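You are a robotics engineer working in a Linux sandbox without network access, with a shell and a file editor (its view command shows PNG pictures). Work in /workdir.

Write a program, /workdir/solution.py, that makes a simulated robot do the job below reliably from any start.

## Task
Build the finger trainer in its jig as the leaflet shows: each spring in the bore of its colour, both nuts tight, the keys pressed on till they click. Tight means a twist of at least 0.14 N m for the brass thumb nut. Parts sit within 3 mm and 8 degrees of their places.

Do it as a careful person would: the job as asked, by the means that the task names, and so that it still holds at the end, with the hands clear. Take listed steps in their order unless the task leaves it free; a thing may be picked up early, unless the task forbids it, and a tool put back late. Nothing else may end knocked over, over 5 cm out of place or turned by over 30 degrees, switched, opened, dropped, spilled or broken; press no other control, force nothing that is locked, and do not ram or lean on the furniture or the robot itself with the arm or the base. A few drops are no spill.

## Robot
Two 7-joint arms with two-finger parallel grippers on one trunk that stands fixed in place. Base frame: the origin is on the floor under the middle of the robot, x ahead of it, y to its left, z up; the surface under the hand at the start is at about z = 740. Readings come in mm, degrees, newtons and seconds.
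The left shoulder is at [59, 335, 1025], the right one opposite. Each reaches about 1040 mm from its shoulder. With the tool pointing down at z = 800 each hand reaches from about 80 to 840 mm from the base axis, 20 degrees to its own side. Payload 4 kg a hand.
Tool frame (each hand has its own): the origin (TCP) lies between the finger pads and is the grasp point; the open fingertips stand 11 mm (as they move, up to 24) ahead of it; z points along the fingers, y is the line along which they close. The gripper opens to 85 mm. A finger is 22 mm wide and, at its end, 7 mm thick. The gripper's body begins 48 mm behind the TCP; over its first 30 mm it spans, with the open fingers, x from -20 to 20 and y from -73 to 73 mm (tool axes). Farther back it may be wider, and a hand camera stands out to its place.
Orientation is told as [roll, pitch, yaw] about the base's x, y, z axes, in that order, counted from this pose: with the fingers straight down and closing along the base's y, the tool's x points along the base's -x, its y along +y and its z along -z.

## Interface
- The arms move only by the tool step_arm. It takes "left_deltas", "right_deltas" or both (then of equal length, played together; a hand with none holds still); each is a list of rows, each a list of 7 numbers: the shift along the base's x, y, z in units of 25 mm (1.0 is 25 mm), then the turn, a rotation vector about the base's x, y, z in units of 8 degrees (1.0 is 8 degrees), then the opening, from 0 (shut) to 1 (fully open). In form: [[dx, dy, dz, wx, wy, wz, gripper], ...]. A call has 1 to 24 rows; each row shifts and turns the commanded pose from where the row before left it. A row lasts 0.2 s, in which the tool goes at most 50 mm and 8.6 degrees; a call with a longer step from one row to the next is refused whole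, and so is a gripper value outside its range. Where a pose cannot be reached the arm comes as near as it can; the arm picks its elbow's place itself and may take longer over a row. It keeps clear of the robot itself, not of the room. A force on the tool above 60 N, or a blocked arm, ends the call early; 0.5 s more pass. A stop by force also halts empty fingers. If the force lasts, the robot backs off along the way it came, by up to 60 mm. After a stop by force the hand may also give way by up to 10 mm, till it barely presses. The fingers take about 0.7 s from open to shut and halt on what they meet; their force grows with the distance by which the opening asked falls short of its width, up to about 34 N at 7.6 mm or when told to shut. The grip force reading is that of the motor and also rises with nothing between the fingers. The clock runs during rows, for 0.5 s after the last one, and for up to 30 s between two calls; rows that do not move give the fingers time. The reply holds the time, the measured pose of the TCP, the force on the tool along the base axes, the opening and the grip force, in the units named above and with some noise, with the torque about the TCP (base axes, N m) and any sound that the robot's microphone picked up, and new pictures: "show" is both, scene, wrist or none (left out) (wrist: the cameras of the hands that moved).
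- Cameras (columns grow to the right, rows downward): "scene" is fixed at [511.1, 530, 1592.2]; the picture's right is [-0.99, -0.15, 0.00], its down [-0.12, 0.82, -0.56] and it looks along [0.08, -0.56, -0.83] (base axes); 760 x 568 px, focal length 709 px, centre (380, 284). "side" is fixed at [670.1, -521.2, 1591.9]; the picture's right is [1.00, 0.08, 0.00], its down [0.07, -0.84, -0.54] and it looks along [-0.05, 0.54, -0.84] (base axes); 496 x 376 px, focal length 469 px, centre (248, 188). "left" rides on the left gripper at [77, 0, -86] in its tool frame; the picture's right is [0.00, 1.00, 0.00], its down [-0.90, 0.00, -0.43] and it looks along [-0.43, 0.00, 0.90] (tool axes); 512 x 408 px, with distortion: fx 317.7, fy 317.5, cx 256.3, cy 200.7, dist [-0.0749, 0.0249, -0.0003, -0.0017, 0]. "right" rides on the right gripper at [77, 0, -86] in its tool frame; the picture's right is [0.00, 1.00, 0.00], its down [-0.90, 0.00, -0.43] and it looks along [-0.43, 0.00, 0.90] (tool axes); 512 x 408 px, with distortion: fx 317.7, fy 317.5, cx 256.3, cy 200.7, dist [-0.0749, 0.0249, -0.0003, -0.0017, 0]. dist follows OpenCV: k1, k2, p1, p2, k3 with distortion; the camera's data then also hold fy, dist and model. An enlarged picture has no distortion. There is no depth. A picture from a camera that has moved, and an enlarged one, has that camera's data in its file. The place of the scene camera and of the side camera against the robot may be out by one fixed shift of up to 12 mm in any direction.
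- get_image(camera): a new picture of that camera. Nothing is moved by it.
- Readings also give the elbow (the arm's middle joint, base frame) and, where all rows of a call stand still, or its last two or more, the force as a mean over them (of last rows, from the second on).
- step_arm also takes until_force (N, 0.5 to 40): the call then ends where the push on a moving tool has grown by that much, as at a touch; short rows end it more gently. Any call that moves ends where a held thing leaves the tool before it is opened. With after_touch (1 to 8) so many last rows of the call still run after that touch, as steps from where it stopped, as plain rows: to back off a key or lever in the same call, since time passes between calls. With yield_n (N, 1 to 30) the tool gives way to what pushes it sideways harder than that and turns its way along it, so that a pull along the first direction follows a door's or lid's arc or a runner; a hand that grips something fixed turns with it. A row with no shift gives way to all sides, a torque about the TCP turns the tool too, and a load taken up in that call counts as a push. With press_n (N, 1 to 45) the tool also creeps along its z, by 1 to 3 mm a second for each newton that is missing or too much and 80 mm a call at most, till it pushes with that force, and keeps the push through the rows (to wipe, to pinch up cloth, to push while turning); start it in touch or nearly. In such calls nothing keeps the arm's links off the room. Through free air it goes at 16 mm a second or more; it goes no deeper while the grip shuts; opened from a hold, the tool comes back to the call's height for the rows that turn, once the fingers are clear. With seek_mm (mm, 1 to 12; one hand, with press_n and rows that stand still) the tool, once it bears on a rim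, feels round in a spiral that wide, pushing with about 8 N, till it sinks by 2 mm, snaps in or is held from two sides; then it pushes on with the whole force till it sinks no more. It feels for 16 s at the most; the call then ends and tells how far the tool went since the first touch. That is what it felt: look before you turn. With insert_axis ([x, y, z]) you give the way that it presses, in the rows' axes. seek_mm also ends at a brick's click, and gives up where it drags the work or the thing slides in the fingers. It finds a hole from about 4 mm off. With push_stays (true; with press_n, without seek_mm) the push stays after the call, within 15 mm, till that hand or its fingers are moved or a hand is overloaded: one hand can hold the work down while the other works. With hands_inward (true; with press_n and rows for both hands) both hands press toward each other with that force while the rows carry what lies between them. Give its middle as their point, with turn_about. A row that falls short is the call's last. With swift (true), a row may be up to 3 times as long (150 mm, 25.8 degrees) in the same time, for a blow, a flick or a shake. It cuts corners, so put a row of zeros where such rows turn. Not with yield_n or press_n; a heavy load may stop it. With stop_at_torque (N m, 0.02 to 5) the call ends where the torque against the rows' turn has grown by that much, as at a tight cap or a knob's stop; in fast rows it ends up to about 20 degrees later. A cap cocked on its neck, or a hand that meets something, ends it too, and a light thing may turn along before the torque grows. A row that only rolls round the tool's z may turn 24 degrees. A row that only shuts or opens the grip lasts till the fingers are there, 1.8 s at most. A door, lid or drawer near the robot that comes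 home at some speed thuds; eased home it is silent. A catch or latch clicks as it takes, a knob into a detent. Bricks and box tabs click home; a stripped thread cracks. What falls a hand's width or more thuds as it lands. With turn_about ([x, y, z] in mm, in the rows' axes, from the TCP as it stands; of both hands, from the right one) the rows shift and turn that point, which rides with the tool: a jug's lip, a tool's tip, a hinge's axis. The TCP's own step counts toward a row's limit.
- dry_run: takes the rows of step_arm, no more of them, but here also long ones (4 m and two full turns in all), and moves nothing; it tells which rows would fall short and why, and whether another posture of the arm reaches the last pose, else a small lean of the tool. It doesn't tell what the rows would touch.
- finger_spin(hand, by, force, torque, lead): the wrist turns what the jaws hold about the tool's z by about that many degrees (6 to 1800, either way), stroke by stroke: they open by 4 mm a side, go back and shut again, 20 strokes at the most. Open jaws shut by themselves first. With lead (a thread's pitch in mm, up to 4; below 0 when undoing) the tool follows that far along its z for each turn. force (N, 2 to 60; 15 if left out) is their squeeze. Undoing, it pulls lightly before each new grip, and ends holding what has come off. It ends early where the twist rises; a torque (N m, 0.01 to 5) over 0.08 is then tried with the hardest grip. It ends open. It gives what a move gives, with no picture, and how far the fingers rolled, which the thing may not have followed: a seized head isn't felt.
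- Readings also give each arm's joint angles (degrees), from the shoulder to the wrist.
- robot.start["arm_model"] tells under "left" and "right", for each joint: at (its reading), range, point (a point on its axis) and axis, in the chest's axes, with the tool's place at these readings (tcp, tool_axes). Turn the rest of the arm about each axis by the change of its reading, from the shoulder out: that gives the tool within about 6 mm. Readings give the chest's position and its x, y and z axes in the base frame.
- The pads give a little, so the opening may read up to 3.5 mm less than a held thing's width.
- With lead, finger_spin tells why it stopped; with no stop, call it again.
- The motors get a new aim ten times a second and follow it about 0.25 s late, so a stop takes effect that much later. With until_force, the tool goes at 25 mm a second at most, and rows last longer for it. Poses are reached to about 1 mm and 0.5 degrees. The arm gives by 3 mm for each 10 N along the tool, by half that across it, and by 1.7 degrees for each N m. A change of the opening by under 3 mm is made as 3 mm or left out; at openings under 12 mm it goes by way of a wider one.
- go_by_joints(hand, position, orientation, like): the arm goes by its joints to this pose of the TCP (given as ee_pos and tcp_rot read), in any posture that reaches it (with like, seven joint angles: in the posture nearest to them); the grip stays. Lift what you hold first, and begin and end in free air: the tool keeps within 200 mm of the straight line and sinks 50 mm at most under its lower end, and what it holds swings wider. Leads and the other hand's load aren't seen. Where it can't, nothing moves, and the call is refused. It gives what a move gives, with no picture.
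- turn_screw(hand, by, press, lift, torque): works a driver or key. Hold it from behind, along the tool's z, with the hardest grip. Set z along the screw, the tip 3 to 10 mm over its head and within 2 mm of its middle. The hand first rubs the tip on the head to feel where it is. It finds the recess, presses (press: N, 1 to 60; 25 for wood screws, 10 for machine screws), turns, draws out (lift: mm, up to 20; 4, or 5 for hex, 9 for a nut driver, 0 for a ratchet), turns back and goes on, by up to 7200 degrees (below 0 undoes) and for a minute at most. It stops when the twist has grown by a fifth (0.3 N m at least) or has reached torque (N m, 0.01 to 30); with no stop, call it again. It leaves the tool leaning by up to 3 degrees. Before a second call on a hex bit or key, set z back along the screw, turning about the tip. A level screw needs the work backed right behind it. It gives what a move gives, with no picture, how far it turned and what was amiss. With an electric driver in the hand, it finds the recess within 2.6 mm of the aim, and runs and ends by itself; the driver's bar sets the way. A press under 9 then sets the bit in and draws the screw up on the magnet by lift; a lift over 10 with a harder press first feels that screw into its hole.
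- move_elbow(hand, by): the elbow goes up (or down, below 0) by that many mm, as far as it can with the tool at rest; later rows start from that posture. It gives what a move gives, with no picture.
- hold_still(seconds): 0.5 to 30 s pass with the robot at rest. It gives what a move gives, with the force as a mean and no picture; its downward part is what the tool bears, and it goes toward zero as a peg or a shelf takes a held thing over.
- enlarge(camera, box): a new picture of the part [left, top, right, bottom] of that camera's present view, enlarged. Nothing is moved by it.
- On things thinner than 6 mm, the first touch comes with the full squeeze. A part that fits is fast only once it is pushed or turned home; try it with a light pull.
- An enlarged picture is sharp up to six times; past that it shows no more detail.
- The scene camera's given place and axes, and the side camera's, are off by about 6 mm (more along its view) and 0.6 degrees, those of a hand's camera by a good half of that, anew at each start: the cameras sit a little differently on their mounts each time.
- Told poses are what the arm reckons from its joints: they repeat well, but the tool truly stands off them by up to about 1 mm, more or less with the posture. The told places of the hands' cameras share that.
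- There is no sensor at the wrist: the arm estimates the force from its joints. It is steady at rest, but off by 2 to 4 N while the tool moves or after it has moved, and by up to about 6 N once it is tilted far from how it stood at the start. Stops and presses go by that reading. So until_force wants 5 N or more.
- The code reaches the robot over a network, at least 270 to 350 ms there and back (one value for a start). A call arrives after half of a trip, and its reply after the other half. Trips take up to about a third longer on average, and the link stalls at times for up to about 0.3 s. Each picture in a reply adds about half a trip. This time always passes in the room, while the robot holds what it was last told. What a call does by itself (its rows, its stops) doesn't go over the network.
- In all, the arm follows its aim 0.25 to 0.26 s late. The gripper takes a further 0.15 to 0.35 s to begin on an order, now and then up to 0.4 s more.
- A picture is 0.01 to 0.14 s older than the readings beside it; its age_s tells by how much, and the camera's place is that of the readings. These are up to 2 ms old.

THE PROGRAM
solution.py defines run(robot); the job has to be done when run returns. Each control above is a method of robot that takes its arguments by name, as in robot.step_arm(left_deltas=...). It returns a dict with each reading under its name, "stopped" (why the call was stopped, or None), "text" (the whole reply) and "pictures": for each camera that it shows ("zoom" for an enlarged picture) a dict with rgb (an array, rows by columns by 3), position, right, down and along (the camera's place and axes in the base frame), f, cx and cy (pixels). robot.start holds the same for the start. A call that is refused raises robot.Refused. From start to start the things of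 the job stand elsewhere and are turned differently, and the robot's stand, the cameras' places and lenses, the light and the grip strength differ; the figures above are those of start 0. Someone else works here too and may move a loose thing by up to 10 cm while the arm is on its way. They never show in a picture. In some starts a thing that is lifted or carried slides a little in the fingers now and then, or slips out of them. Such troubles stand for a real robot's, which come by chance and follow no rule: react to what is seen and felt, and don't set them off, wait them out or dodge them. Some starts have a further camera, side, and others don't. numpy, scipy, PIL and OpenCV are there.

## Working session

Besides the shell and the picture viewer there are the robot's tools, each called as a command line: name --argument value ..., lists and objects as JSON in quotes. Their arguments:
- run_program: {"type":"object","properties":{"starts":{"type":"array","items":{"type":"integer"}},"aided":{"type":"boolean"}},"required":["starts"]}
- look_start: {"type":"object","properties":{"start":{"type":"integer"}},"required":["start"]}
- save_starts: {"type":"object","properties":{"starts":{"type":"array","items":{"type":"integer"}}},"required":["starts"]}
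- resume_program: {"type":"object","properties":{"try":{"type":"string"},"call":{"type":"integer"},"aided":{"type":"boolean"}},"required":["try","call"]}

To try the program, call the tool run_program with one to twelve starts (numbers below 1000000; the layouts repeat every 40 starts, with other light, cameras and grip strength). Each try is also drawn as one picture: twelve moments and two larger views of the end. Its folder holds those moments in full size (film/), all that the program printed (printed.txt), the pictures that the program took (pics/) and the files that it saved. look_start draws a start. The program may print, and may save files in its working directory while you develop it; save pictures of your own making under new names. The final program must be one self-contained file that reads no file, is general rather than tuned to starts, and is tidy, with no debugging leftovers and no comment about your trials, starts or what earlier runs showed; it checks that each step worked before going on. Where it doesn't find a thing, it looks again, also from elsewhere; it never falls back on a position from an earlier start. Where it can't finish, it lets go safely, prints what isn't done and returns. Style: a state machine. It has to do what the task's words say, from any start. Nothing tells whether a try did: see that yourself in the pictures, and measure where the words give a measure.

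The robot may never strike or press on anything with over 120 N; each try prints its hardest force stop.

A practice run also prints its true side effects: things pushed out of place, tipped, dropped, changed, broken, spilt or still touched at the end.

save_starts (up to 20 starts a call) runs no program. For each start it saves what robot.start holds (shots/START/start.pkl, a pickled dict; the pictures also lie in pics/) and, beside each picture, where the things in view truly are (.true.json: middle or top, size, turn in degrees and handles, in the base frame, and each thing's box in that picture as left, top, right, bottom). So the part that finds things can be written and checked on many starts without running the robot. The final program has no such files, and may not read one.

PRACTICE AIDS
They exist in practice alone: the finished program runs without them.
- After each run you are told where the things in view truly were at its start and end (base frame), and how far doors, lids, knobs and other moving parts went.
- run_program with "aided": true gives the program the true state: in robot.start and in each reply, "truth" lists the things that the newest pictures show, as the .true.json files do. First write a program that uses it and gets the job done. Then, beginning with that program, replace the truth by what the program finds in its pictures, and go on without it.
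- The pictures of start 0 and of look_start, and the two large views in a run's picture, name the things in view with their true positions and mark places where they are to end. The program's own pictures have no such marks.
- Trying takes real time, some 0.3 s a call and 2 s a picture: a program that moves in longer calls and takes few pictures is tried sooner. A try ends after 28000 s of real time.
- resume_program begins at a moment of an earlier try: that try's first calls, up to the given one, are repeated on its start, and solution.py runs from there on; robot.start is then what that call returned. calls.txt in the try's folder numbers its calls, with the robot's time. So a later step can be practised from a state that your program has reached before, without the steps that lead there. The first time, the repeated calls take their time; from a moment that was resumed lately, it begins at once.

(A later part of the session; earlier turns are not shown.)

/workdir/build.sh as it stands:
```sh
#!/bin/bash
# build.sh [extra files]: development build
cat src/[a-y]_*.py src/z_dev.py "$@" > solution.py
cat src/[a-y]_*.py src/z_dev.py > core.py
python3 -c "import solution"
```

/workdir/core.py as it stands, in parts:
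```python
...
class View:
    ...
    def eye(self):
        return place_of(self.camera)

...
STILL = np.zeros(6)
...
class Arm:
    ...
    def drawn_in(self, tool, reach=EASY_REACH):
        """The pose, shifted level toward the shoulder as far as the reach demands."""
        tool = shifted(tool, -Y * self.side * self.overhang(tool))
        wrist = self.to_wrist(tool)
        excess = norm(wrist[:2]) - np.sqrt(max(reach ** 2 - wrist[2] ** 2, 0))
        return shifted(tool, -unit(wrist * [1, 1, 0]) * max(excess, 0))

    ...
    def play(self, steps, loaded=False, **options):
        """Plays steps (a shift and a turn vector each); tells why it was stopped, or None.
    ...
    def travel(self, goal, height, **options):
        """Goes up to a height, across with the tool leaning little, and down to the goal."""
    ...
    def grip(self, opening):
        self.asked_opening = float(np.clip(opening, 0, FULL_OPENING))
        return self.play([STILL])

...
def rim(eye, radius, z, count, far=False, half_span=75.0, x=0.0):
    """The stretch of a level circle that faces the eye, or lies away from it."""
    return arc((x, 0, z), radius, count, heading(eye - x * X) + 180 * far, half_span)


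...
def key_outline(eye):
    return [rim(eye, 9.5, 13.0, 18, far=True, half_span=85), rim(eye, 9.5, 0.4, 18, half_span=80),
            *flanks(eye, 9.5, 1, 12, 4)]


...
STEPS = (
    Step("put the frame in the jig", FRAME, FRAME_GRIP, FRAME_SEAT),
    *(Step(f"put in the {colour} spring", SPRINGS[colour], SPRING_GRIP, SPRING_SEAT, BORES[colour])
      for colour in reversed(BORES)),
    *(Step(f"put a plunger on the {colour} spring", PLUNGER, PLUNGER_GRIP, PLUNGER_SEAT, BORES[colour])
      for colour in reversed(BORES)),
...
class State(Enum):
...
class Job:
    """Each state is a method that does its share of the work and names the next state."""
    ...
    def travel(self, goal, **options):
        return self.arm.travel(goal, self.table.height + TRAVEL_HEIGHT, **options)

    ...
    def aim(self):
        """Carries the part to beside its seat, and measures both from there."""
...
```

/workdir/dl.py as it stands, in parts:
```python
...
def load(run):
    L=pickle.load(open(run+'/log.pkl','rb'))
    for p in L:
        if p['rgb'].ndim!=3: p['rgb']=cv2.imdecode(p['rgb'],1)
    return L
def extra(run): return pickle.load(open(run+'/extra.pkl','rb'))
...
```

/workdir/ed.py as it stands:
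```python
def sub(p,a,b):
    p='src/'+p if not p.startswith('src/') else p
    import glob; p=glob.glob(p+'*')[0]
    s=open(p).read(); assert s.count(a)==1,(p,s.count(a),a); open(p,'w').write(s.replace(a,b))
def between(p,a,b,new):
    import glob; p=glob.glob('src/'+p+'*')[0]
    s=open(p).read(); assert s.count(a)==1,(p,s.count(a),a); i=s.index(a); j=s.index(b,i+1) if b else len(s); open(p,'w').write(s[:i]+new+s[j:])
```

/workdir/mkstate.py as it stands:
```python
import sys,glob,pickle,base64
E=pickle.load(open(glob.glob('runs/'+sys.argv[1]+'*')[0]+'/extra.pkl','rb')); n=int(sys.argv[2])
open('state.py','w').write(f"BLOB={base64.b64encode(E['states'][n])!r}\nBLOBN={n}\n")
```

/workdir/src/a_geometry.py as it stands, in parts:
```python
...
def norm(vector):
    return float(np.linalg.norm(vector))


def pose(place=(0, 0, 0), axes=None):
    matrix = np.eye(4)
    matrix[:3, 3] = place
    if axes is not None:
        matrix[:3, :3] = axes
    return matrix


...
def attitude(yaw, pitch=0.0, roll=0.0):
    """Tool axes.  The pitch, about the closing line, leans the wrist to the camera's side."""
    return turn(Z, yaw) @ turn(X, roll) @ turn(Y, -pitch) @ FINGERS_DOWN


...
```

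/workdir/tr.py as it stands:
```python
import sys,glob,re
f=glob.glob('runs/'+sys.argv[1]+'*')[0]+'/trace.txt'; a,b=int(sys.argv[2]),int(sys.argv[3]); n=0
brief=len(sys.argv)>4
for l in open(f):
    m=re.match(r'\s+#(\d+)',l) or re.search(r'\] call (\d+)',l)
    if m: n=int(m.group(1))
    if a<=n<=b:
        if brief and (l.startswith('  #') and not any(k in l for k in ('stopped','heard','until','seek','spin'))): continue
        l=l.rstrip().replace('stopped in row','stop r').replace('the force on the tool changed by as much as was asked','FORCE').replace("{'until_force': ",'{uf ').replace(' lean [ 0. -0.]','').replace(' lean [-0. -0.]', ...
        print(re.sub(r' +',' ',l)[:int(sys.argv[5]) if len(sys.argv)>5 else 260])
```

```bash
cd /workdir; grep -lE "leant|blocked" runs/028*/trace.txt; python3 tr.py 028_start107 112 146 b 230; echo; python3 tr.py 028_start87 188 206 b 230; echo; head -16 runs/028_start87/trace.txt | cut -c1-200; head -16 runs/028_start107/trace.txt | cut -c1-200
```

```text
CHECK [put in the red spring] call 113 t=200
 fit31 pic38 spring_top [700.56 11.39 757.05] yaw -89.7 q1.00 marks 1.00
NEXT_STEP [put in the red spring] call 114 t=200
FIND [put in the yellow spring] call 114 t=200
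 fit32 pic40 spring [ 578.91 -179.82 738.81] yaw 0.0 q0.24 marks 0.92
SURVEY [put in the yellow spring] call 118 t=206
 fit33 pic43 any_pose lead [ 576.37 -179.01 738.81] []
FIND [put in the yellow spring] call 125 t=214
 fit34 pic47 spring [ 729.79 -309.79 738.81] yaw -0.0 q0.21 marks 0.58
SURVEY [put in the yellow spring] call 128 t=220
 fit35 pic50 any_pose lead [ 727.09 -310.06 738.81] []
FIND [put in the yellow spring] call 135 t=226
 fit36 pic54 spring [732.92 280.19 754.86] yaw -0.0 q0.87 marks 1.00
 plan [732.92 280.19 754.86] yaw 90.0 tilt 0 rest None w 12.7 28 crowd 0.0 left [ 90. -18. 0.] flip 180 stretch 683 cpu 0.2
PICK [put in the yellow spring] call 139 t=235
 fit37 pic55 spring [732.74 280.44 754.97] yaw 90.0 q0.74 marks 1.00
 #142 241.3 l 8x [ -0.3 0.2 -31.8] {uf 8} -> [731.7, 286.6, 808.4] [0, 17.9, 90] F[0.3, -0.1, -0.3] w28.3
AIM [put in the yellow spring] call 144 t=245
 fit38 pic56 spring [700.74 43.05 833.38] yaw 90.2 lean [0.3 0.3] q0.92
 hold change [ 0.43 0.08 -0.34] [-0.12 0.27 -0.04]
 fit39 pic57 bore [700.05 33.59 749.02] yaw -89.7 q1.00

CHECK [put a plunger on the yellow spring] call 188 t=292
 fit56 pic63 plunger [701.23 33.41 785.91] yaw -90.3 q1.00 marks 1.00
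NEXT_STEP [put a plunger on the yellow spring] call 189 t=292
FIND [put on the guide plate] call 189 t=292
 fit57 pic65 plate [951.97 56.93 751.59] yaw 91.9 q0.43
 fit58 pic65 plate [951.95 56.73 751.63] yaw 91.9 q0.40 marks 0.70
 fit59 pic65 plate [960.45 51.04 739.62] yaw 92.0 q0.41
 fit60 pic65 plate [960.47 51.35 739.58] yaw 91.9 q0.42 marks 0.70
SURVEY [put on the guide plate] call 192 t=294
 fit61 pic68 any_pose lead [956.95 60.08 751.63] []
FIND [put on the guide plate] call 199 t=302
SEARCH [put on the guide plate] call 199 t=302
FIND [put on the guide plate] call 202 t=311
SEARCH [put on the guide plate] call 202 t=311
FIND [put on the guide plate] call 204 t=314
 fit62 pic74 plate [ 791.45 -163.45 751.63] yaw 74.3 q1.00
 fit63 pic74 plate [ 791.45 -163.45 751.63] yaw 74.3 q1.00 marks 1.00
 fit64 pic74 plate [ 792.97 -161.61 739.64] yaw 74.3 q0.28
 fit65 pic74 plate [ 792.8 -162.24 739.66] yaw 74.3 q0.28 marks 1.00
 plan [ 791.45 -163.45 751.63] yaw -105.7 tilt 0 rest None w 24.5 37 crowd 0.0 right [-105.67 -18. -0. ] flip 0 stretch 709 cpu 1.2

PREPARE [put the frame in the jig] call 0 t=0
  #1 3.7 r  15x [ -44.  -197.6  -81.8]  -> [480.2, -339.8, 950.5] [0.1, 17.9, -90.1] F[-0.6, 0.3, 1.8] w85.2  
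  #2 4.8 r  1x [0. 0. 0.]  -> [480.2, -339.7, 950.4] [0.1, 17.9, -90.0] F[-0.5, 0.4, 2.0] w85.2  
  #5 8.1 r  1x [0. 0. 0.]  -> [480.2, -339.6, 950.4] [0.1, 17.9, -90.0] F[-0.6, 0.4, 2.1] w22.4  
    fit2 pic0 <lambda> [ 2.3  -1.91 -4.08] yaw 0.1 lean [-0.1  0. ] q1.00
  #7 15.2 l  24x [-37.9   5.7 -24.6]  -> [500.2, 336.0, 963.5] [-0.2, 11.8, -175.0] F[1.2, 0.8, 0.4] w85.2  
  #8 18.8 l  14x [-20.5   3.1 -13.3]  -> [478.6, 338.8, 951.1] [0.0, 18.0, 89.9] F[0.4, 1.2, 0.0] w85.2  
  #9 19.9 l  1x [0. 0. 0.]  -> [478.8, 338.9, 951.3] [-0.1, 17.9, 90.0] F[0.6, 1.3, -0.1] w85.2  
  #12 22.8 l  1x [0. 0. 0.]  -> [478.8, 338.9, 951.2] [-0.1, 17.9, 90.0] F[0.5, 1.4, -0.3] w22.0  
    fit5 pic3 <lambda> [-4.14  3.52  1.63] yaw 0.3 lean [0.3 0.1] q1.00
SEARCH [put the frame in the jig] call 13 t=23
  #14 27.3 l  10x [ 207.5 -219.7   10.8]  -> [686.6, 119.2, 961.6] [-0.1, 17.9, 90.0] F[0.4, 1.7, 0.9] w22.0  
FIND [put the frame in the jig] call 15 t=27
  #16 29.3 l  3x [ 11.5 -23.4 -40. ]  -> [698.5, 96.0, 921.0] [0.0, 17.9, 90.0] F[0.5, 1.0, 0.7] w22.0  
    fit6 pic8 jig_outline [701.08   0.46 748.83] yaw 90.0 lean [ 0. -0.] q0.85
    fit7 pic8 jig_outline [701.08   0.46 748.81] yaw 90.0 lean [ 0. -0.] q0.85 marks 0.20
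PREPARE [put the frame in the jig] call 0 t=0
  #1 3.7 r  15x [ -36.  -170.3  -46.7]  -> [479.7, -340.6, 950.7] [-0.1, 18.0, -90.0] F[0.1, -1.3, 1.1] w85.3  
  #2 4.7 r  1x [0. 0. 0.]  -> [479.8, -340.4, 950.7] [-0.1, 18.0, -89.9] F[0.1, -1.3, 1.0] w85.3  
  #5 7.6 r  1x [0. 0. 0.]  -> [479.8, -340.4, 950.7] [-0.1, 18.0, -89.9] F[0.1, -1.2, 1.1] w22.1  
    fit2 pic0 <lambda> [-0.79 -0.2   5.59] yaw -0.1 lean [-0.1 -0.2] q1.00
  #7 14.5 l  24x [  63.8 -204.7  -37.4]  -> [436.5, 479.7, 975.5] [-0.1, 10.8, -160.6] F[1.1, -0.1, 0.8] w85.3  
  #8 18.6 l  16x [  43.5 -139.5  -25.5]  -> [479.8, 340.0, 949.6] [0.2, 17.9, 90.1] F[0.0, -0.9, 0.3] w85.3  
  #9 19.7 l  1x [0. 0. 0.]  -> [479.7, 340.2, 949.7] [0.2, 17.9, 90.2] F[0.1, -0.7, 0.4] w85.3  
  #12 22.6 l  1x [0. 0. 0.]  -> [479.7, 340.2, 949.6] [0.2, 17.9, 90.2] F[0.0, -0.8, 0.3] w21.6  
    fit5 pic3 <lambda> [-1.27  0.89  0.16] yaw -0.2 lean [-0.   0.5] q0.98
SEARCH [put the frame in the jig] call 13 t=23
  #14 26.8 l  11x [ 211.1 -223.3   13.3]  -> [690.1, 116.8, 962.4] [-0.1, 18.0, 90.1] F[0.9, 0.0, 1.3] w21.6  
FIND [put the frame in the jig] call 15 t=27
  #16 28.9 l  3x [ 11.2 -25.1 -39.9]  -> [701.8, 91.8, 923.1] [-0.1, 18.0, 90.1] F[0.0, 0.5, 0.0] w21.6  
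    fit6 pic8 jig_outline [700.58   0.98 747.97] yaw 90.1 lean [-0.  0.] q0.86
    fit7 pic8 jig_outline [700.58   0.98 747.95] yaw 90.1 lean [-0.  0.] q0.86 marks 0.33
```

View /workdir/runs/028_start87/film.png

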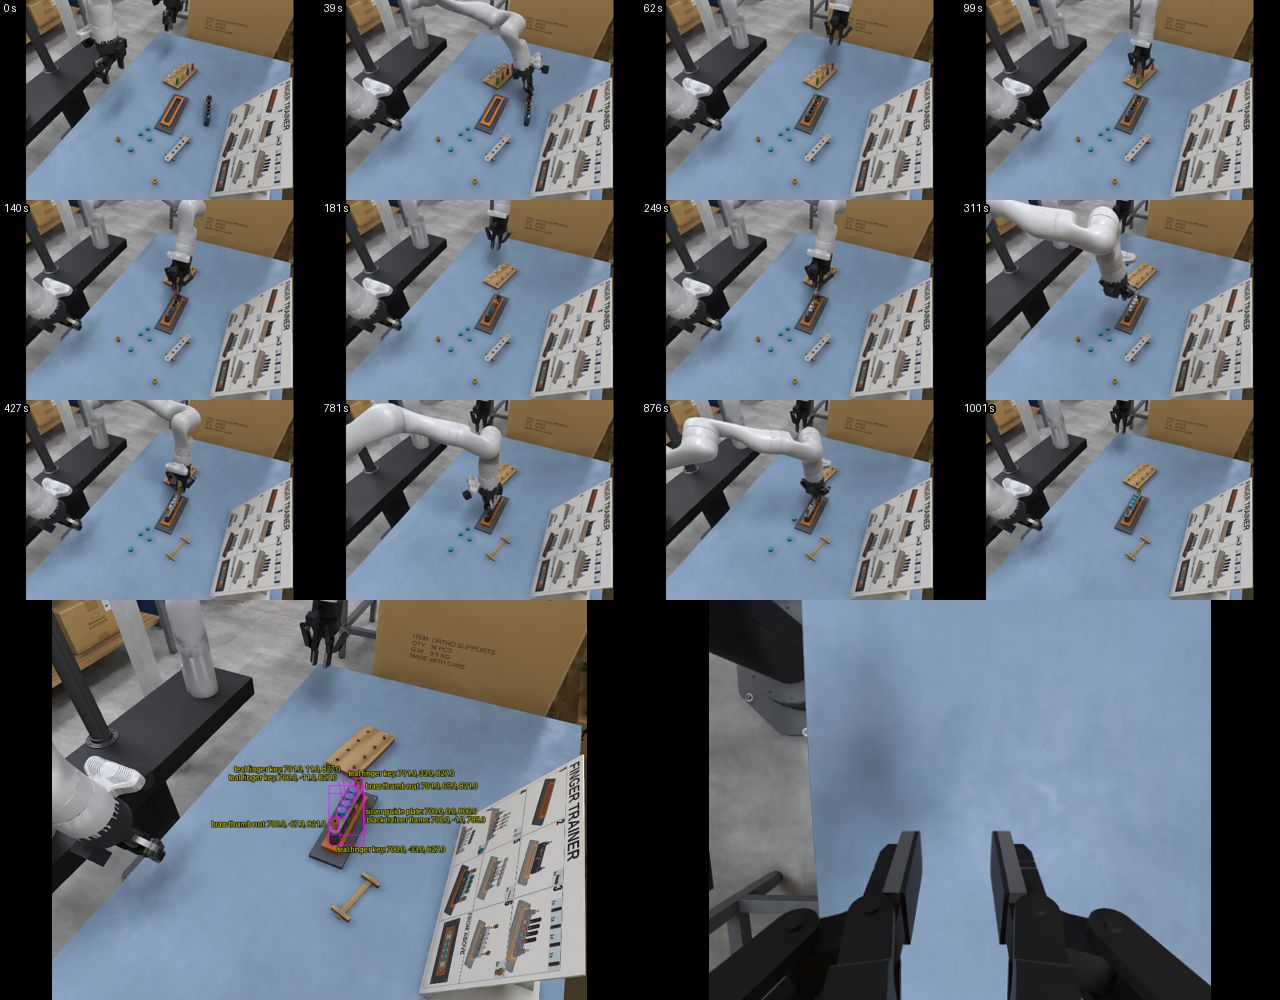

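```bash
cd /workdir && grep -B2 -A3 "^LOST" runs/028_start116/trace.txt | cut -c1-220; cat x_drop.py; cat x_par.py; python3 - <<'E'
import pickle,glob
E=pickle.load(open(glob.glob('runs/028_start109*')[0]+'/extra.pkl','rb')); print(sorted(E['states'])[-60:])
E
grep -nE "^(AIM|FIND|PRESS|TIGHTEN)" runs/028_start109/trace.txt | tail -24
```

```text
AIM [put in the blue spring] call 45 t=77
  #46 79.1 l  7x [   7.2 -181.5   20.2]  -> [696.1, 128.1, 862.6] [-0.1, 18.0, 90.0] F[-1.8, 1.7, 1.8] w8.4 stopped in row 7 (left hand): the held thing left the tool 
LOST [put in the blue spring] call 46 t=79
  #47 80.6 l  1x [0. 0. 0.]  -> [696.2, 128.3, 862.6] [-0.2, 18.1, 90.0] F[-1.9, 1.7, 2.0] w22.3  
  #48 82.5 l  5x [ 0.6 73.2 70. ]  -> [696.6, 201.5, 932.8] [0.0, 18.0, 90.1] F[-1.9, 1.5, 0.6] w22.3  
FIND [put in the blue spring] call 49 t=82
--
AIM [put on the nut at the square end] call 304 t=480
  #305 482.4 r  5x [ 43.7 121.7   4.2]  -> [631.0, -150.3, 812.6] [-0.2, 23.9, -104.9] F[0.0, 0.5, 0.8] w0.0 stopped in row 5 (right hand): the held thing left the tool 
LOST [put on the nut at the square end] call 305 t=482
  #306 484.0 r  1x [0. 0. 0.]  -> [631.1, -150.6, 812.6] [-0.2, 23.9, -105.0] F[0.1, 0.8, 1.3] w27.9  
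  #307 486.4 r  7x [ -0.3 -71.9 118.6]  -> [630.5, -223.0, 931.6] [0.1, 17.7, -89.9] F[0.5, -0.1, -0.6] w27.9  
FIND [put on the nut at the square end] call 308 t=486
def tweak(job,state):
    spy=job.rig.robot; seed=int(abs(spy.start['left_ee_pos'][0]*10+spy.start['right_ee_pos'][1]*10)); rng=np.random.default_rng(seed)
    keep=[0,5,10][seed%3]; spy.extra['drops']=[]; aim=Job.aim; say('KEEP',keep); spy.notes.append(f'keep{keep}')
    def aim2(job):
        k=len(STEPS)-len(job.to_do)
        if k<keep: return aim(job)
        arm=job.arm; so=job.standoff(State.AIM); kind=job.step.kind
        arm.go(arm.drawn_in(shifted(arm.aim,Z*(so[2,3]-arm.aim[2,3]))))
        spy.get_image(camera='scene'); before=[t['centre'] for t in spy.truth if kind.name in t['name']]
        steps=arm.steps_to([so],170)+[STILL]*4; cut=int(min(rng.uniform(.2,1.3),1)*(len(steps)-4))
        rows=[[*map(float,s/[25,25,25,8,8,8]),(arm.asked_opening if i<cut-1 else job.step.grip.opening)/85] for i,s in enumerate(steps)]
        for i in range(0,len(rows),24): job.rig.call('step_arm',**{f'{arm.name}_deltas':rows[i:i+24]})
        arm.asked_opening=job.step.grip.opening; arm.follow_aim(True)
        job.look_over(place_of(arm.tool),330); spy.get_image(camera='scene')
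        c=[t for t in spy.truth if kind.name in t['name'] and all(norm(np.subtract(t['centre'],b))>3 for b in before)]
        say('DROP',kind.name,cut,len(steps)-4,c)
        if c:
            P=np.array(c[0]['centre'],float); job.use_arm_for(P[1],20); arm=job.arm; idx=[]; R=kind.size[0]+8 if kind.long else 32
            job.look_over(P); idx.append(len(spy.log)-1); arm.look_at(P,R); idx.append(len(spy.log)-1)
            for lean in (turn(Y,-25),turn(X,-25*arm.side)):
                job.travel(arm.over(P+lean@Z*270,turn(turn_vector(lean),15)@attitude(90*arm.side,WORK_PITCH))); arm.look_at(P,R); idx.append(len(spy.log)-1)
            spy.extra['drops'].append((kind.name,c[0],idx,job.table.jig,job.table.work)); spy.notes.append(f"{kind.name[-5:]}{c[0]['centre']}t{c[0]['tilt']}")
            job.table.false_leads.append(Lead(kind,pose(P),True)); job.table.leads=[l for l in job.table.leads if not near(l,kind,pose(P),25)]
        else: spy.notes.append(f'{kind.name[-5:]}?')
        return State.NEXT_STEP
    Job.aim=aim2
    Job.tighten=lambda job: State.NEXT_STEP
CHAOS=(9,10,11,14,15,16,17); P=0.55; LAST=99; SALT=0
[132, 137, 141, 146, 147, 150, 155, 159, 164, 165, 168, 173, 177, 182, 183, 187, 192, 196, 202, 203, 205, 207, 210, 215, 219, 224, 225, 228, 233, 237, 242, 243, 258, 261, 276, 280, 283, 288, 292, 304, 305, 308, 311, 316, 319, 328, 329, 332, 335, 340, 344, 356, 357, 360, 363, 368, 372, 382, 383, 386]
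241:FIND [put a plunger on the yellow spring] call 165 t=255
251:AIM [put a plunger on the yellow spring] call 173 t=268
268:FIND [put on the guide plate] call 183 t=283
283:AIM [put on the guide plate] call 192 t=301
301:FIND [put on the nut at the square end] call 203 t=317
304:FIND [put on the nut at the square end] call 205 t=319
307:FIND [put on the nut at the square end] call 207 t=322
317:AIM [put on the nut at the square end] call 215 t=334
334:FIND [put on the nut at the round end] call 225 t=347
344:AIM [put on the nut at the round end] call 233 t=361
361:TIGHTEN [tighten the nut at the square end] call 243 t=375
382:TIGHTEN [tighten the nut at the round end] call 261 t=590
404:FIND [press on the key over the yellow spring] call 280 t=803
414:AIM [press on the key over the yellow spring] call 288 t=815
428:PRESS [press on the key over the yellow spring] call 298 t=828
444:FIND [press on the key over the red spring] call 308 t=839
454:AIM [press on the key over the red spring] call 316 t=852
464:PRESS [press on the key over the red spring] call 322 t=861
480:FIND [press on the key over the green spring] call 332 t=871
490:AIM [press on the key over the green spring] call 340 t=884
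504:PRESS [press on the key over the green spring] call 350 t=897
520:FIND [press on the key over the blue spring] call 360 t=908
530:AIM [press on the key over the blue spring] call 368 t=921
542:PRESS [press on the key over the blue spring] call 376 t=932
```

```bash
cd /workdir && cat > x_put.py <<'E'
def tweak(job,state):
    spy=job.rig.robot; aim=Job.aim; seen=set()
    def aim2(job):
        k=len(STEPS)-len(job.to_do)
        if k in seen or k not in PUTS: return aim(job)
        seen.add(k); arm=job.arm; x,y,yaw,pitch,h=PUTS[k]
        back=arm.drawn_in(pose([650,100*arm.side,900],attitude(90*arm.side,-18)))
        job.travel(pose([x,y,740+h],attitude(90*arm.side+yaw,pitch)))
        arm.grip(job.plan.grip.width+20); arm.play([STILL]*5); job.travel(back); spy.notes.append(f'[put{k}]')
        return State.LOST
    Job.aim=aim2
E
cat > x_par.py <<'E'
PUTS={15:(680,-525,0,34,40),16:(385,-330,0,-58,30),17:(560,-500,20,30,45)}
PINCHED_PRESS=3
E
python3 mkstate.py 028_start109 316 && ./build.sh state.py x_par.py x_put.py
```

```text
(no output)
```

resume_program --try "028_start109" --call 316 --aided true

```text
start 109: the program ran to its end; ended at 932 s after 51 calls; force stops 0; side effects: none; picture: runs/029_start109/film.png
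truly, at the start (base frame, mm): black trainer frame middle [781.0, 116.0, 775.0], turned -85.0 degrees; silver guide plate middle [816.0, -85.0, 755.0], turned -93.0 degrees; yellow spring middle [681.0, 224.0, 776.0], turned -99.0 degrees; white plunger middle [644.0, 332.0, 765.0], turned -99.0 degrees; red spring middle [697.0, 323.0, 776.0], turned -99.0 degrees; white plunger middle [636.0, 283.0, 765.0], turned -99.0 degrees; green spring middle [673.0, 175.0, 776.0], turned -99.0 degrees; white plunger middle [628.0, 233.0, 765.0], turned -99.0 degrees; blue spring middle [689.0, 274.0, 776.0], turned -99.0 degrees; white plunger middle [620.0, 184.0, 765.0], turned -99.0 degrees; teal finger key middle [734.0, -151.0, 747.0], turned -79.0 degrees; teal finger key middle [540.0, -155.0, 747.0], turned -82.0 degrees; teal finger key middle [600.0, -78.0, 747.0], turned -76.0 degrees; teal finger key middle [621.0, -137.0, 747.0], turned -121.0 degrees; brass thumb nut middle [623.0, -254.0, 752.0], turned -110.0 degrees; brass thumb nut middle [618.0, -332.0, 752.0], turned -91.0 degrees
truly, at the end (base frame, mm): black trainer frame middle [700.0, 0.0, 785.0], turned -90.0 degrees; silver guide plate middle [700.0, 0.0, 806.0], turned -91.0 degrees; yellow spring middle [700.0, 33.0, 778.0], turned -104.0 degrees; white plunger middle [701.0, 33.0, 807.0], turned -101.0 degrees; red spring middle [700.0, 11.0, 778.0], turned -101.0 degrees; white plunger middle [701.0, 11.0, 807.0], turned -101.0 degrees; green spring middle [700.0, -11.0, 778.0], turned -101.0 degrees; white plunger middle [701.0, -11.0, 807.0], turned -101.0 degrees; blue spring middle [700.0, -33.0, 778.0], turned -101.0 degrees; white plunger middle [700.0, -33.0, 807.0], turned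 -101.0 degrees; teal finger key middle [681.0, -532.0, 749.0], turned -14.0 degrees; teal finger key middle [540.0, -155.0, 747.0], turned -82.0 degrees; teal finger key middle [701.0, 33.0, 827.0], turned -77.0 degrees; teal finger key middle [701.0, 11.0, 833.0], turned -120.0 degrees; brass thumb nut middle [701.0, 66.0, 821.0], turned -129.0 degrees; brass thumb nut middle [700.0, -66.0, 821.0], turned -109.0 degrees
Stopped: too many tries to push. Not done: press on the key over the red spring; press on the key over the green spring; press on the key over the blue spring
[put15] 15:MEASURE>PUSH@351 15:MEASURE>PUSH@356 15:MEASURE>PUSH@361 15:MEASURE>PUSH@366 | sim 932s real 82s calls 367
```

```bash
cd /workdir && python3 tr.py 029_start109 336 368 | cut -c1-220; cat sf.py pv.py
```

```text
 #336 887.8 r 1x [0. 0. 0.] -> [621.5, -145, 768.6] [-0.1, 17.8, -90.9] F[-1.1, -0.9, 0.1] w18.6
 #337 889.3 r 3x [ 0. 0. 32.] -> [621.3, -144.2, 801] [-0.1, 17.8, -90.9] F[1.2, -1.2, 0.3] w18.6
 TRUTH [([681, -532, 749], -14, 90), ([540, -155, 747], -82, 0), ([701, 33, 827], -77, 1), ([621, -137, 779], -121, 0)]
AIM [press on the key over the red spring] call 337 t=889
 #338 890.6 r 2x [2.3 4.7 0. ] -> [624, -140, 801.1] [-0.1, 17.7, -90.9] F[0.2, -0.4, 0.2] w18.6
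 #339 893.4 r 10x [ 64.6 131.4 105. ] -> [687.6, -8.1, 905.7] [0, 17.8, -89.8] F[-0.7, -1.3, -0.8] w18.6
 fit2 pic8 key [687.58 -1.41 878.3 ] yaw -90.1 lean [ 0.1 -0.8] q1.00
 hold change [-0.17 0.06 -0.15] [0.04 0.6 0.01]
 fit3 pic9 plunger_top [701.54 10.7 785.65] yaw -89.9 q1.00
 TRUTH [([681, -532, 749], -14, 90), ([540, -155, 747], -82, 0), ([701, 33, 827], -77, 1), ([687, -1, 884], -120, 0)]
INSERT [press on the key over the red spring] call 341 t=893
 #342 895.9 r 2x [ 13.6 12.4 -34.6] -> [702.1, 4.3, 871.6] [0, 17.4, -89.9] F[0.6, -0.7, 0.2] w18.6
 #343 897.1 r 2x [ -0.1 -0.1 -12.1] -> [701.6, 3.5, 860] [0, 17.4, -89.9] F[-0.3, 0, 0] w18.6
 #344 898.6 r 3x [ 0. 0. -8.4] {uf 7} -> [701.9, 4.2, 854.3] [0.2, 17.5, -89.9] F[-0.4, 0.4, 4.8] w18.6
 held at [-0.42 0.33 76.21]
 TRUTH [([681, -532, 749], -14, 90), ([540, -155, 747], -82, 0), ([701, 33, 827], -77, 1), ([701, 12, 833], -120, 0)]
PRESS [press on the key over the red spring] call 344 t=899
 #345 899.6 r 1x [0. 0. 0.] -> [701.9, 4.1, 854.3] [0.1, 17.5, -89.9] F[-0.4, 0.3, 4.6] w18.6
 held at [-0.33 0.28 76.21]
RELEASE [press on the key over the red spring] call 345 t=900
 #346 901.5 r 1x [0. 0. 0.] -> [701.6, 4, 854.3] [0.1, 17.5, -89.9] F[-0.3, 0.6, 0.1] w28.9
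 #347 903.4 r 5x [-0. -8.2 51.8] -> [701.5, -4.4, 902.9] [0, 17, -89.5] F[0.1, -0.3, -0.1] w28.9
CHECK [press on the key over the red spring] call 347 t=903
 fit4 pic10 key [701.56 10.1 820.16] yaw -89.9 q0.66
 fit5 pic10 key [701.41 10.57 825.34] yaw -89.9 q1.00 marks 1.00
 TRUTH [([681, -532, 749], -14, 90), ([540, -155, 747], -82, 0), ([701, 33, 827], -77, 1), ([701, 11, 833], -120, 0)]
MEASURE [press on the key over the red spring] call 348 t=903
 #349 907.1 r 5x [-113.8 -53.9 13. ] -> [588.3, -58.3, 916] [20.8, 16.9, -83.6] F[-0.3, -1.5, -0.5] w28.9
 fit6 pic11 built [701.13 -0.9 749.82] yaw -90.8 q0.97
 fit7 pic12 key [701.27 10.67 826.69] yaw -90.8 q1.00
 TRUTH [([681, -532, 749], -14, 90), ([540, -155, 747], -82, 0), ([701, 33, 827], -77, 1), ([701, 11, 833], -120, 0)]
PUSH [press on the key over the red spring] call 351 t=907
 #352 911.2 r 5x [112.3 26. 23. ] -> [700.3, -32.9, 940.1] [0.1, 18.1, -90] F[0.2, 0, -0.4] w28.9
 fit8 pic13 key [701.35 10.69 825.17] yaw -89.9 q0.50
MEASURE [press on the key over the red spring] call 353 t=911
 #354 914.7 r 5x [-102.5 -25.5 -14.3] -> [597.7, -58.2, 924.1] [15.6, 17.2, -85.2] F[0.1, -1.5, 0.3] w28.9
 fit9 pic14 built [701.19 -0.81 749.81] yaw -90.7 q0.96
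 fit10 pic15 key [701.3 10.81 826.63] yaw -90.7 q1.00
 TRUTH [([681, -532, 749], -14, 90), ([540, -155, 747], -82, 0), ([701, 33, 827], -77, 1), ([701, 11, 833], -120, 0)]
PUSH [press on the key over the red spring] call 356 t=915
 #357 918.0 r 5x [102.4 26.1 13.9] -> [700.3, -32.2, 938.8] [-0.1, 17.9, -90] F[1.1, 0, -1.4] w28.9
 fit11 pic16 key [701.62 10.82 825.16] yaw -89.9 q0.50
MEASURE [press on the key over the red spring] call 358 t=918
 #359 920.5 r 4x [-91.5 -26.3 -5.2] -> [608.9, -58.7, 933] [10.6, 17.7, -86.8] F[-0.2, -1.7, -0.4] w28.9
 fit12 pic17 built [701.18 -0.98 749.71] yaw -90.6 q0.70
 fit13 pic18 key [701.28 10.64 827.07] yaw -90.6 q1.00
 TRUTH [([681, -532, 749], -14, 90), ([540, -155, 747], -82, 0), ([701, 33, 827], -77, 1), ([701, 11, 833], -120, 0)]
PUSH [press on the key over the red spring] call 361 t=920
 #362 924.2 r 4x [91.3 26.1 5.3] -> [699.9, -33.2, 939.9] [0, 17.7, -90.2] F[0.9, -1.8, -0.7] w28.9
 fit14 pic19 key [701.48 10.82 825.17] yaw -89.9 q0.50
MEASURE [press on the key over the red spring] call 363 t=924
 #364 927.5 r 4x [-79.5 -25.7 2.1] -> [621.1, -58.1, 941] [5.3, 17.9, -88.6] F[-0.5, -0.8, -1.2] w28.9
 fit15 pic20 built [700.98 -0.98 749.72] yaw -90.6 q0.69
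 fit16 pic21 key [701.11 10.65 827. ] yaw -90.6 q0.98
 TRUTH [([681, -532, 749], -14, 90), ([540, -155, 747], -82, 0), ([701, 33, 827], -77, 1), ([701, 11, 833], -120, 0)]
GIVE_UP [press on the key over the red spring] call 366 t=928
FINISH [press on the key over the red spring] call 366 t=928
 #367 931.7 r 11x [-140.6 -281.7 9.3] -> [479.3, -339.9, 950.1] [0, 18, -90.2] F[0.3, -0.4, -0.2] w28.9
import sys,glob,core,dl,numpy as np
from core import *
run=glob.glob('runs/'+sys.argv[1]+'*')[0]; L=dl.load(run); E=dl.extra(run)
sel=eval(sys.argv[2]) if len(sys.argv)>2 else None
items=[]
for k,(i,o,T,q) in enumerate(E['fits']):
    if sel is not None and k not in sel: continue
    if i is None or o=='<lambda>': continue
    p=L[i]; v=dl.mkview(p)
    items.append((v,[({k.name:k for k in (FRAME,PLATE,PLUNGER,NUT,KEY,*SPRINGS.values())}[o[5:]].body.outline if o[:5]=='body:' else getattr(core,o),T)],f'{k}/{i} {o} {q:.2f}'))
dl.draw(items,'view/a.png',int(sys.argv[3]) if len(sys.argv)>3 else 4,float(sys.argv[4]) if len(sys.argv)>4 else .75)
import sys,glob,dl
run=glob.glob('runs/'+sys.argv[1]+'*')[0]; L=dl.load(run)
class V: pass
items=[]
for i in eval(sys.argv[2]):
    v=V(); v.rgb=L[i]['rgb']; items.append((v,[],f"{i} {L[i]['tag']}"))
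dl.draw(items,'view/a.png',int(sys.argv[3]),float(sys.argv[4]))
```

```bash
cd /workdir && python3 sf.py 029_start109 "[8,5,7]" 3 0.9
```

```text
(no output)
```

View /workdir/view/a.png

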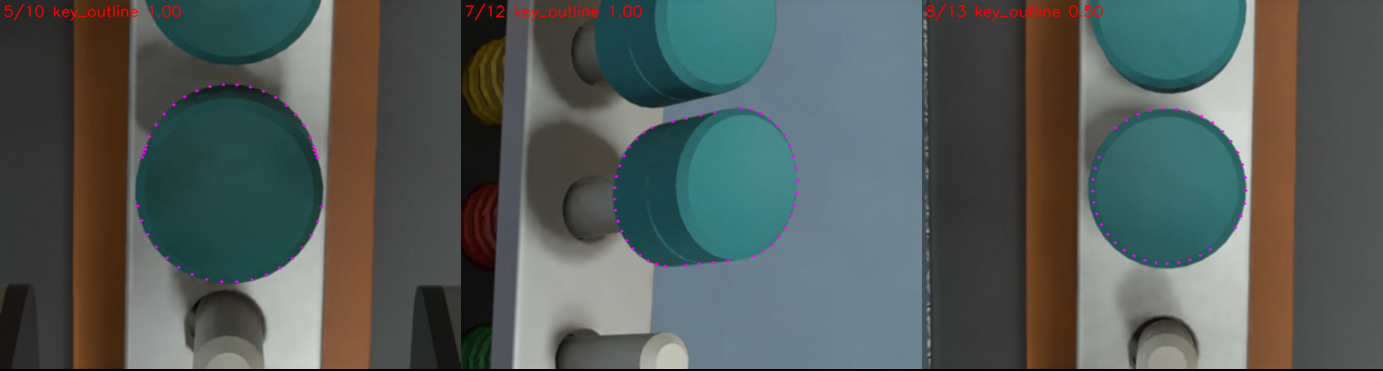

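```bash
cd /workdir && python3 - <<'E'
from ed import *
sub('d_','''    return [rim(eye, 9.5, 13.0, 18, far=True, half_span=85), rim(eye, 9.5, 0.4, 18, half_span=80),
''','''    near = 0.4 if norm(eye[:2]) > 9.5 else 13.0     # from straight above, the top hides the foot
    return [rim(eye, 9.5, 13.0, 18, far=True, half_span=85), rim(eye, 9.5, near, 18, half_span=80),
''')
E
./build.sh state.py x_par.py x_put.py
```

```text
(no output)
```

resume_program --try "028_start109" --call 316 --aided true

```text
start 109: the program ran to its end; ended at 1463 s after 381 calls; force stops 0; side effects: none; picture: runs/030_start109/film.png
truly, at the start (base frame, mm): black trainer frame middle [781.0, 116.0, 775.0], turned -85.0 degrees; silver guide plate middle [816.0, -85.0, 755.0], turned -93.0 degrees; yellow spring middle [681.0, 224.0, 776.0], turned -99.0 degrees; white plunger middle [644.0, 332.0, 765.0], turned -99.0 degrees; red spring middle [697.0, 323.0, 776.0], turned -99.0 degrees; white plunger middle [636.0, 283.0, 765.0], turned -99.0 degrees; green spring middle [673.0, 175.0, 776.0], turned -99.0 degrees; white plunger middle [628.0, 233.0, 765.0], turned -99.0 degrees; blue spring middle [689.0, 274.0, 776.0], turned -99.0 degrees; white plunger middle [620.0, 184.0, 765.0], turned -99.0 degrees; teal finger key middle [734.0, -151.0, 747.0], turned -79.0 degrees; teal finger key middle [540.0, -155.0, 747.0], turned -82.0 degrees; teal finger key middle [600.0, -78.0, 747.0], turned -76.0 degrees; teal finger key middle [621.0, -137.0, 747.0], turned -121.0 degrees; brass thumb nut middle [623.0, -254.0, 752.0], turned -110.0 degrees; brass thumb nut middle [618.0, -332.0, 752.0], turned -91.0 degrees
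truly, at the end (base frame, mm): black trainer frame middle [700.0, 0.0, 785.0], turned -90.0 degrees; silver guide plate middle [701.0, 0.0, 806.0], turned -90.0 degrees; green spring middle [701.0, -11.0, 778.0], turned -101.0 degrees; white plunger middle [701.0, -11.0, 807.0], turned -101.0 degrees; blue spring middle [700.0, -33.0, 778.0], turned -101.0 degrees; white plunger middle [701.0, -33.0, 807.0], turned -101.0 degrees; teal finger key middle [701.0, -11.0, 827.0], turned 4.0 degrees; teal finger key middle [701.0, -33.0, 827.0], turned -50.0 degrees; teal finger key middle [701.0, 33.0, 827.0], turned -77.0 degrees; teal finger key middle [701.0, 11.0, 827.0], turned -116.0 degrees; brass thumb nut middle [701.0, 66.0, 821.0], turned -129.0 degrees; brass thumb nut middle [700.0, -66.0, 821.0], turned -109.0 degrees; spring rack middle [658.0, 254.0, 754.0], turned -99.0 degrees
The finger trainer is built.
[put15] 15:MEASURE>PUSH@352 [put16] 16:SURVEY>FIND@416 16:(90>90) 16:(90>0) 16:MEASURE>PUSH@499 17:FIND>FIND@536 17:SURVEY>FIND@545 [put17] 17:FIND>FIND@592 17:SURVEY>FIND@601 17:(90>90) 17:(90>0) 17:MEASURE>PUSH@677 | sim 1463s real 641s calls 697
```

```bash
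cd /workdir && grep -lE "leant|blocked" runs/030*/trace.txt; python3 tr.py 030_start109 351 372 | cut -c1-200;  python3 tr.py 030_start109 385 460 b | grep -v "^FIND\|^SEARCH" | cut -c1-220; python3 tr.py 030_start109 525 650 b | grep -v "^FIND\|^SEARCH" | cut -c1-220
```

```text
PUSH [press on the key over the red spring] call 352 t=908
 #353 911.8 r 5x [112.5 26.3 23. ] -> [700, -31.9, 937.7] [0.1, 17.7, -89.9] F[-0.4, -1.6, -1.7] w28.9
 fit8 pic13 key [701.15 10.74 825.28] yaw -89.9 q1.00
 #355 914.5 r 6x [-18.3 32.3 -48.8] -> [681.6, -0.1, 889] [0.1, -0.1, -90.2] F[-1, -1.3, 0.1] w0.0
 #356 916.0 r 3x [ 2.1 1.3 -9.9] -> [684.2, 1, 879.5] [0.1, 0, -90.2] F[-0.6, -0.9, 0] w0.0
 #357 917.3 r 1x [11.9 7. -0.1] -> [694.7, 7.3, 879.7] [0.4, 0.2, -90.2] F[-1.4, -1.7, -1] w0.0
 #358 918.4 r 1x [ 4.5 2.5 -0.2] -> [694.4, 7.8, 878.9] [0.4, 0.2, -90.2] F[-1.7, -1.1, -0.6] w0.0 right hand out of reach, approached as far as the arm can: row 1 (row 1: joint 4 at its end (1 is at 
 #359 920.1 r 1x [4.7 2.2 0.4] -> [697, 9.2, 879] [0.9, 0.4, -90.2] F[-1.3, -0.2, -1.2] w0.0
 #360 922.2 r 4x [-10.2 -6. -14.6] {uf 8} -> [689, 4.3, 865.7] [-0.4, -0.1, -89.9] F[-0.5, -0.5, 0.6] w0.0
 #361 923.7 r 3x [-2.2 -1.1 -1.3] -> [686.2, 3, 864] [0, -0.2, -89.8] F[-0.1, -1.4, -1] w0.0
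 #362 925.0 r 1x [10.6 5.7 0.3] -> [695.9, 7.9, 864] [0.1, 0, -89.8] F[-1.4, -1.9, -1.4] w0.0
 #363 926.1 r 1x [3.7 2.2 0.3] -> [696, 7.8, 864.2] [0.1, 0, -89.8] F[-1.3, -2, -1.4] w0.0 right hand out of reach, approached as far as the arm can: row 1 (row 1: joint 4 at its end (1 is at the shou
 #364 927.3 r 1x [3.7 2.2 0.1] -> [697.6, 9.3, 863.8] [0.4, 0.2, -89.9] F[-2, -1.8, -1] w0.0
 #365 928.6 r 2x [ 0. 0. -4.] -> [697.8, 9.5, 863.4] [0.5, 0.2, -89.9] F[-2.7, -2.3, 3.7] w0.0
 #366 929.9 r 2x [-0.2 -0.1 -4. ] -> [698.5, 9.8, 861.9] [0.6, 0.2, -89.9] F[-3.6, -2.9, 6.3] w0.0
 #367 931.2 r 2x [-0.7 -0.4 -4. ] -> [699.1, 9.9, 858.7] [0.5, 0.2, -89.9] F[-3.3, -2.1, 6.3] w0.0 heard: snap
 #368 932.4 r 1x [ 0. 0. -2.] -> [699.5, 9.6, 857.8] [0.6, 0.3, -89.9] F[-4, -2.5, 7.2] w0.0
 #369 933.6 r 2x [-6.8 -3.6 8. ] -> [691.8, 6.2, 858.1] [0, -0.1, -89.8] F[-0.6, -0.8, 0.3] w0.0
 #370 935.3 r 3x [ 0. 0. 30.] -> [691.5, 6, 887.9] [0.2, 0, -89.8] F[-0.9, -1.9, -0.7] w0.0
MEASURE [press on the key over the red spring] call 370 t=935
 #371 938.0 r 7x [-93.2 -63.8 37.1] -> [598.9, -58, 925.4] [15.8, 17.2, -85] F[0.1, -0.5, -0.4] w0.0
 fit9 pic14 built [701.48 -0.88 749.78] yaw -90.5 q0.97
 fit10 pic15 key [701.58 10.51 820.19] yaw -90.5 q1.00
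 TRUTH [([667, -523, 749], 169, 90), ([540, -155, 747], -82, 0), ([701, 33, 827], -77, 1), ([700, 11, 827], -116, 3)]
 #385 956.3 r 8x [ 0.2 -0.8 -32. ] {uf 8} -> [540.4, -162.7, 768.3] [-0.1, 18.2, -94] F[0.3, 0.5, 0.6] w31.9
 TRUTH [([667, -523, 749], 169, 90), ([540, -156, 780], -82, 0), ([701, 33, 827], -77, 1), ([700, 11, 827], -116, 3)]
LOST [press on the key over the green spring] call 391 t=971
 TRUTH [([667, -523, 749], 169, 90), ([386, -277, 747], -75, 0), ([701, 33, 827], -77, 1), ([700, 11, 827], -116, 3)]
SURVEY [press on the key over the green spring] call 409 t=1000
 fit13 pic33 any_pose lead [967.86 157.21 740.63] []
 TRUTH [([667, -523, 749], 169, 90), ([386, -277, 747], -75, 0), ([701, 33, 827], -77, 1), ([700, 11, 827], -116, 3)]
SURVEY [press on the key over the green spring] call 429 t=1029
 fit14 pic44 any_pose lead [ 667.18 -524.8 740.63] [([667.3, -523.8, 749.7], 90), ([667.3, -523.8, 749.7], 90), ([667.2, -523.8, 749.7], 90)]
 plan [ 665.93 -530.72 749.65] yaw 79.0 lean [10.9 56.3] tilt 90 rest 90 w 18.8 32.8 crowd 0.0 right [-100.96 -8. 0. ] flip None stretch 645 cpu 3.1
 TRUTH [([667, -523, 749], 169, 90), ([386, -277, 747], -75, 0), ([701, 33, 827], -77, 1), ([700, 11, 827], -116, 3)]
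PICK [press on the key over the green spring] call 438 t=1042
 fit15 pic48 outline [ 666.08 -531.05 749.69] yaw 79.5 lean [10.8 56.3] q0.61
 #441 1049.0 r 8x [ -0.2 0.4 -31.7] {uf 8} -> [667.1, -525.9, 767.7] [0, 8, -100.9] F[-1.1, -1.9, 1.1] w32.7
 TRUTH [([668, -523, 782], 169, 90), ([386, -277, 747], -75, 0), ([701, 33, 827], -77, 1), ([700, 11, 827], -116, 3)]
SET_DOWN [press on the key over the green spring] call 443 t=1052
 #447 1062.5 r 4x [ 0.1 0.1 -9. ] {uf 6} -> [669.7, -237.5, 768.1] [0, 7.9, 90.2] F[-2.1, -1.3, 5] w18.2
SURVEY [press on the key over the green spring] call 452 t=1073
 fit16 pic52 any_pose lead [ 669.42 -238.61 740.63] [([669.5, -239.1, 749.5], 90), ([669.5, -239.1, 749.5], 90), ([669.5, -239.1, 749.5], 90)]
 plan [ 669.49 -232.12 749.46] yaw -89.8 lean [ 0.2 -57.3] tilt 90 rest 0 w 18.8 32.8 crowd 0.0 right [-89.83 -60. 0. ] flip None stretch 648 cpu 3.1
 TRUTH [([669, -238, 749], 0, 90), ([386, -277, 747], -75, 0), ([701, 33, 827], -77, 1), ([700, 11, 827], -116, 3)]
SURVEY [press on the key over the blue spring] call 538 t=1205
 fit28 pic82 any_pose lead [968.76 155.87 740.63] []
 TRUTH [([701, -11, 826], 4, 0), ([386, -277, 747], -75, 0), ([701, 33, 827], -77, 1), ([701, 11, 827], -116, 3)]
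SURVEY [press on the key over the blue spring] call 558 t=1237
 fit29 pic93 any_pose lead [ 385.87 -277. 740.63] [([385.9, -277.1, 746.7], 0), ([385.9, -277.1, 746.7], 0), ([385.9, -277.1, 746.7], 0)]
 plan [ 385.88 -277.09 739.71] yaw -84.7 tilt 0 rest None w 18.8 32 crowd 0.1 right [-84.68 -18. 0. ] flip 0 stretch 341 cpu 2.8
 TRUTH [([701, -11, 826], 4, 0), ([386, -277, 747], -75, 0), ([701, 33, 827], -77, 1), ([701, 11, 827], -116, 3)]
PICK [press on the key over the blue spring] call 565 t=1243
 fit30 pic96 key [ 386.24 -277.25 739.87] yaw -84.7 q0.95 marks 1.00
 #568 1252.9 r 8x [ 0.6 -0.2 -31.4] {uf 8} -> [387.4, -283.4, 768.8] [0.1, 18.1, -84.5] F[-0.7, -0.9, 1.3] w31.9
 TRUTH [([701, -11, 826], 4, 0), ([386, -276, 779], -75, 0), ([701, 33, 827], -77, 1), ([701, 11, 827], -116, 3)]
LOST [press on the key over the blue spring] call 574 t=1269
 TRUTH [([701, -11, 826], 4, 0), ([589, -532, 749], 115, 90), ([701, 33, 827], -77, 1), ([701, 11, 827], -116, 3)]
SURVEY [press on the key over the blue spring] call 594 t=1300
 fit31 pic108 any_pose lead [968.91 156.21 740.63] []
 TRUTH [([701, -11, 826], 4, 0), ([589, -532, 749], 115, 90), ([701, 33, 827], -77, 1), ([701, 11, 827], -116, 3)]
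SURVEY [press on the key over the blue spring] call 608 t=1321
 fit32 pic116 any_pose lead [ 589.26 -533.47 740.63] [([589.8, -533, 749], 90), ([589.8, -533, 749], 90), ([589.8, -533, 749], 90)]
 plan [ 583.46 -535.91 749.03] yaw 24.7 lean [52. 24.] tilt 90 rest 90 w 18.8 32.8 crowd 0.0 right [-155.27 -8. 0. ] flip None stretch 537 cpu 2.7
 TRUTH [([701, -11, 826], 4, 0), ([589, -532, 749], 115, 90), ([701, 33, 827], -77, 1), ([701, 11, 827], -116, 3)]
PICK [press on the key over the blue spring] call 617 t=1333
 fit33 pic120 outline [ 583.3 -535.75 749.17] yaw 24.6 lean [52.1 23.8] q0.67
 #620 1340.6 r 8x [ 0.1 0.2 -32.2] {uf 8} -> [587.1, -533.5, 768.4] [0, 8, -155.5] F[-0.8, -0.3, 0.1] w32.7
 TRUTH [([701, -11, 826], 4, 0), ([589, -532, 782], 115, 90), ([701, 33, 827], -77, 1), ([701, 11, 827], -116, 3)]
SET_DOWN [press on the key over the blue spring] call 622 t=1344
 #625 1351.6 r 4x [ 0.1 -0. -9. ] {uf 6} -> [579.6, -236.5, 769.1] [0.1, 8.1, 90.1] F[-0.8, -0.9, 4] w18.2
SURVEY [press on the key over the blue spring] call 630 t=1362
 fit34 pic124 any_pose lead [ 578.82 -238.45 740.63] [([578.9, -238.9, 749.1], 90), ([578.9, -238.9, 749.1], 90), ([578.9, -238.9, 749.1], 90)]
 plan [ 578.89 -231.91 749.07] yaw -89.8 lean [ 0.2 -57.3] tilt 90 rest 0 w 18.8 32.8 crowd 0.0 right [-89.77 -60. -0. ] flip None stretch 564 cpu 2.9
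 TRUTH [([701, -11, 826], 4, 0), ([579, -238, 749], 0, 90), ([701, 33, 827], -77, 1), ([701, 11, 827], -116, 3)]
PICK [press on the key over the blue spring] call 639 t=1374
 fit35 pic128 outline [ 578.91 -231.85 749.12] yaw -89.6 lean [ 0.3 -57.3] q0.60
 #642 1380.7 r 8x [ -0.2 -0.5 -32. ] {uf 8} -> [579, -255.8, 764.2] [-0.5, 60.2, -90.2] F[1.9, 1.4, -0.5] w32.7
 TRUTH [([701, -11, 826], 4, 0), ([578, -238, 781], 0, 90), ([701, 33, 827], -77, 1), ([701, 11, 827], -116, 3)]
SET_DOWN [press on the key over the blue spring] call 644 t=1384
 #647 1392.4 r 4x [-0.1 0. -9. ] {uf 6} -> [580.3, -255.2, 766.2] [0.1, -30.2, -89.9] F[-2.2, -2.2, 5.4] w18.6
```

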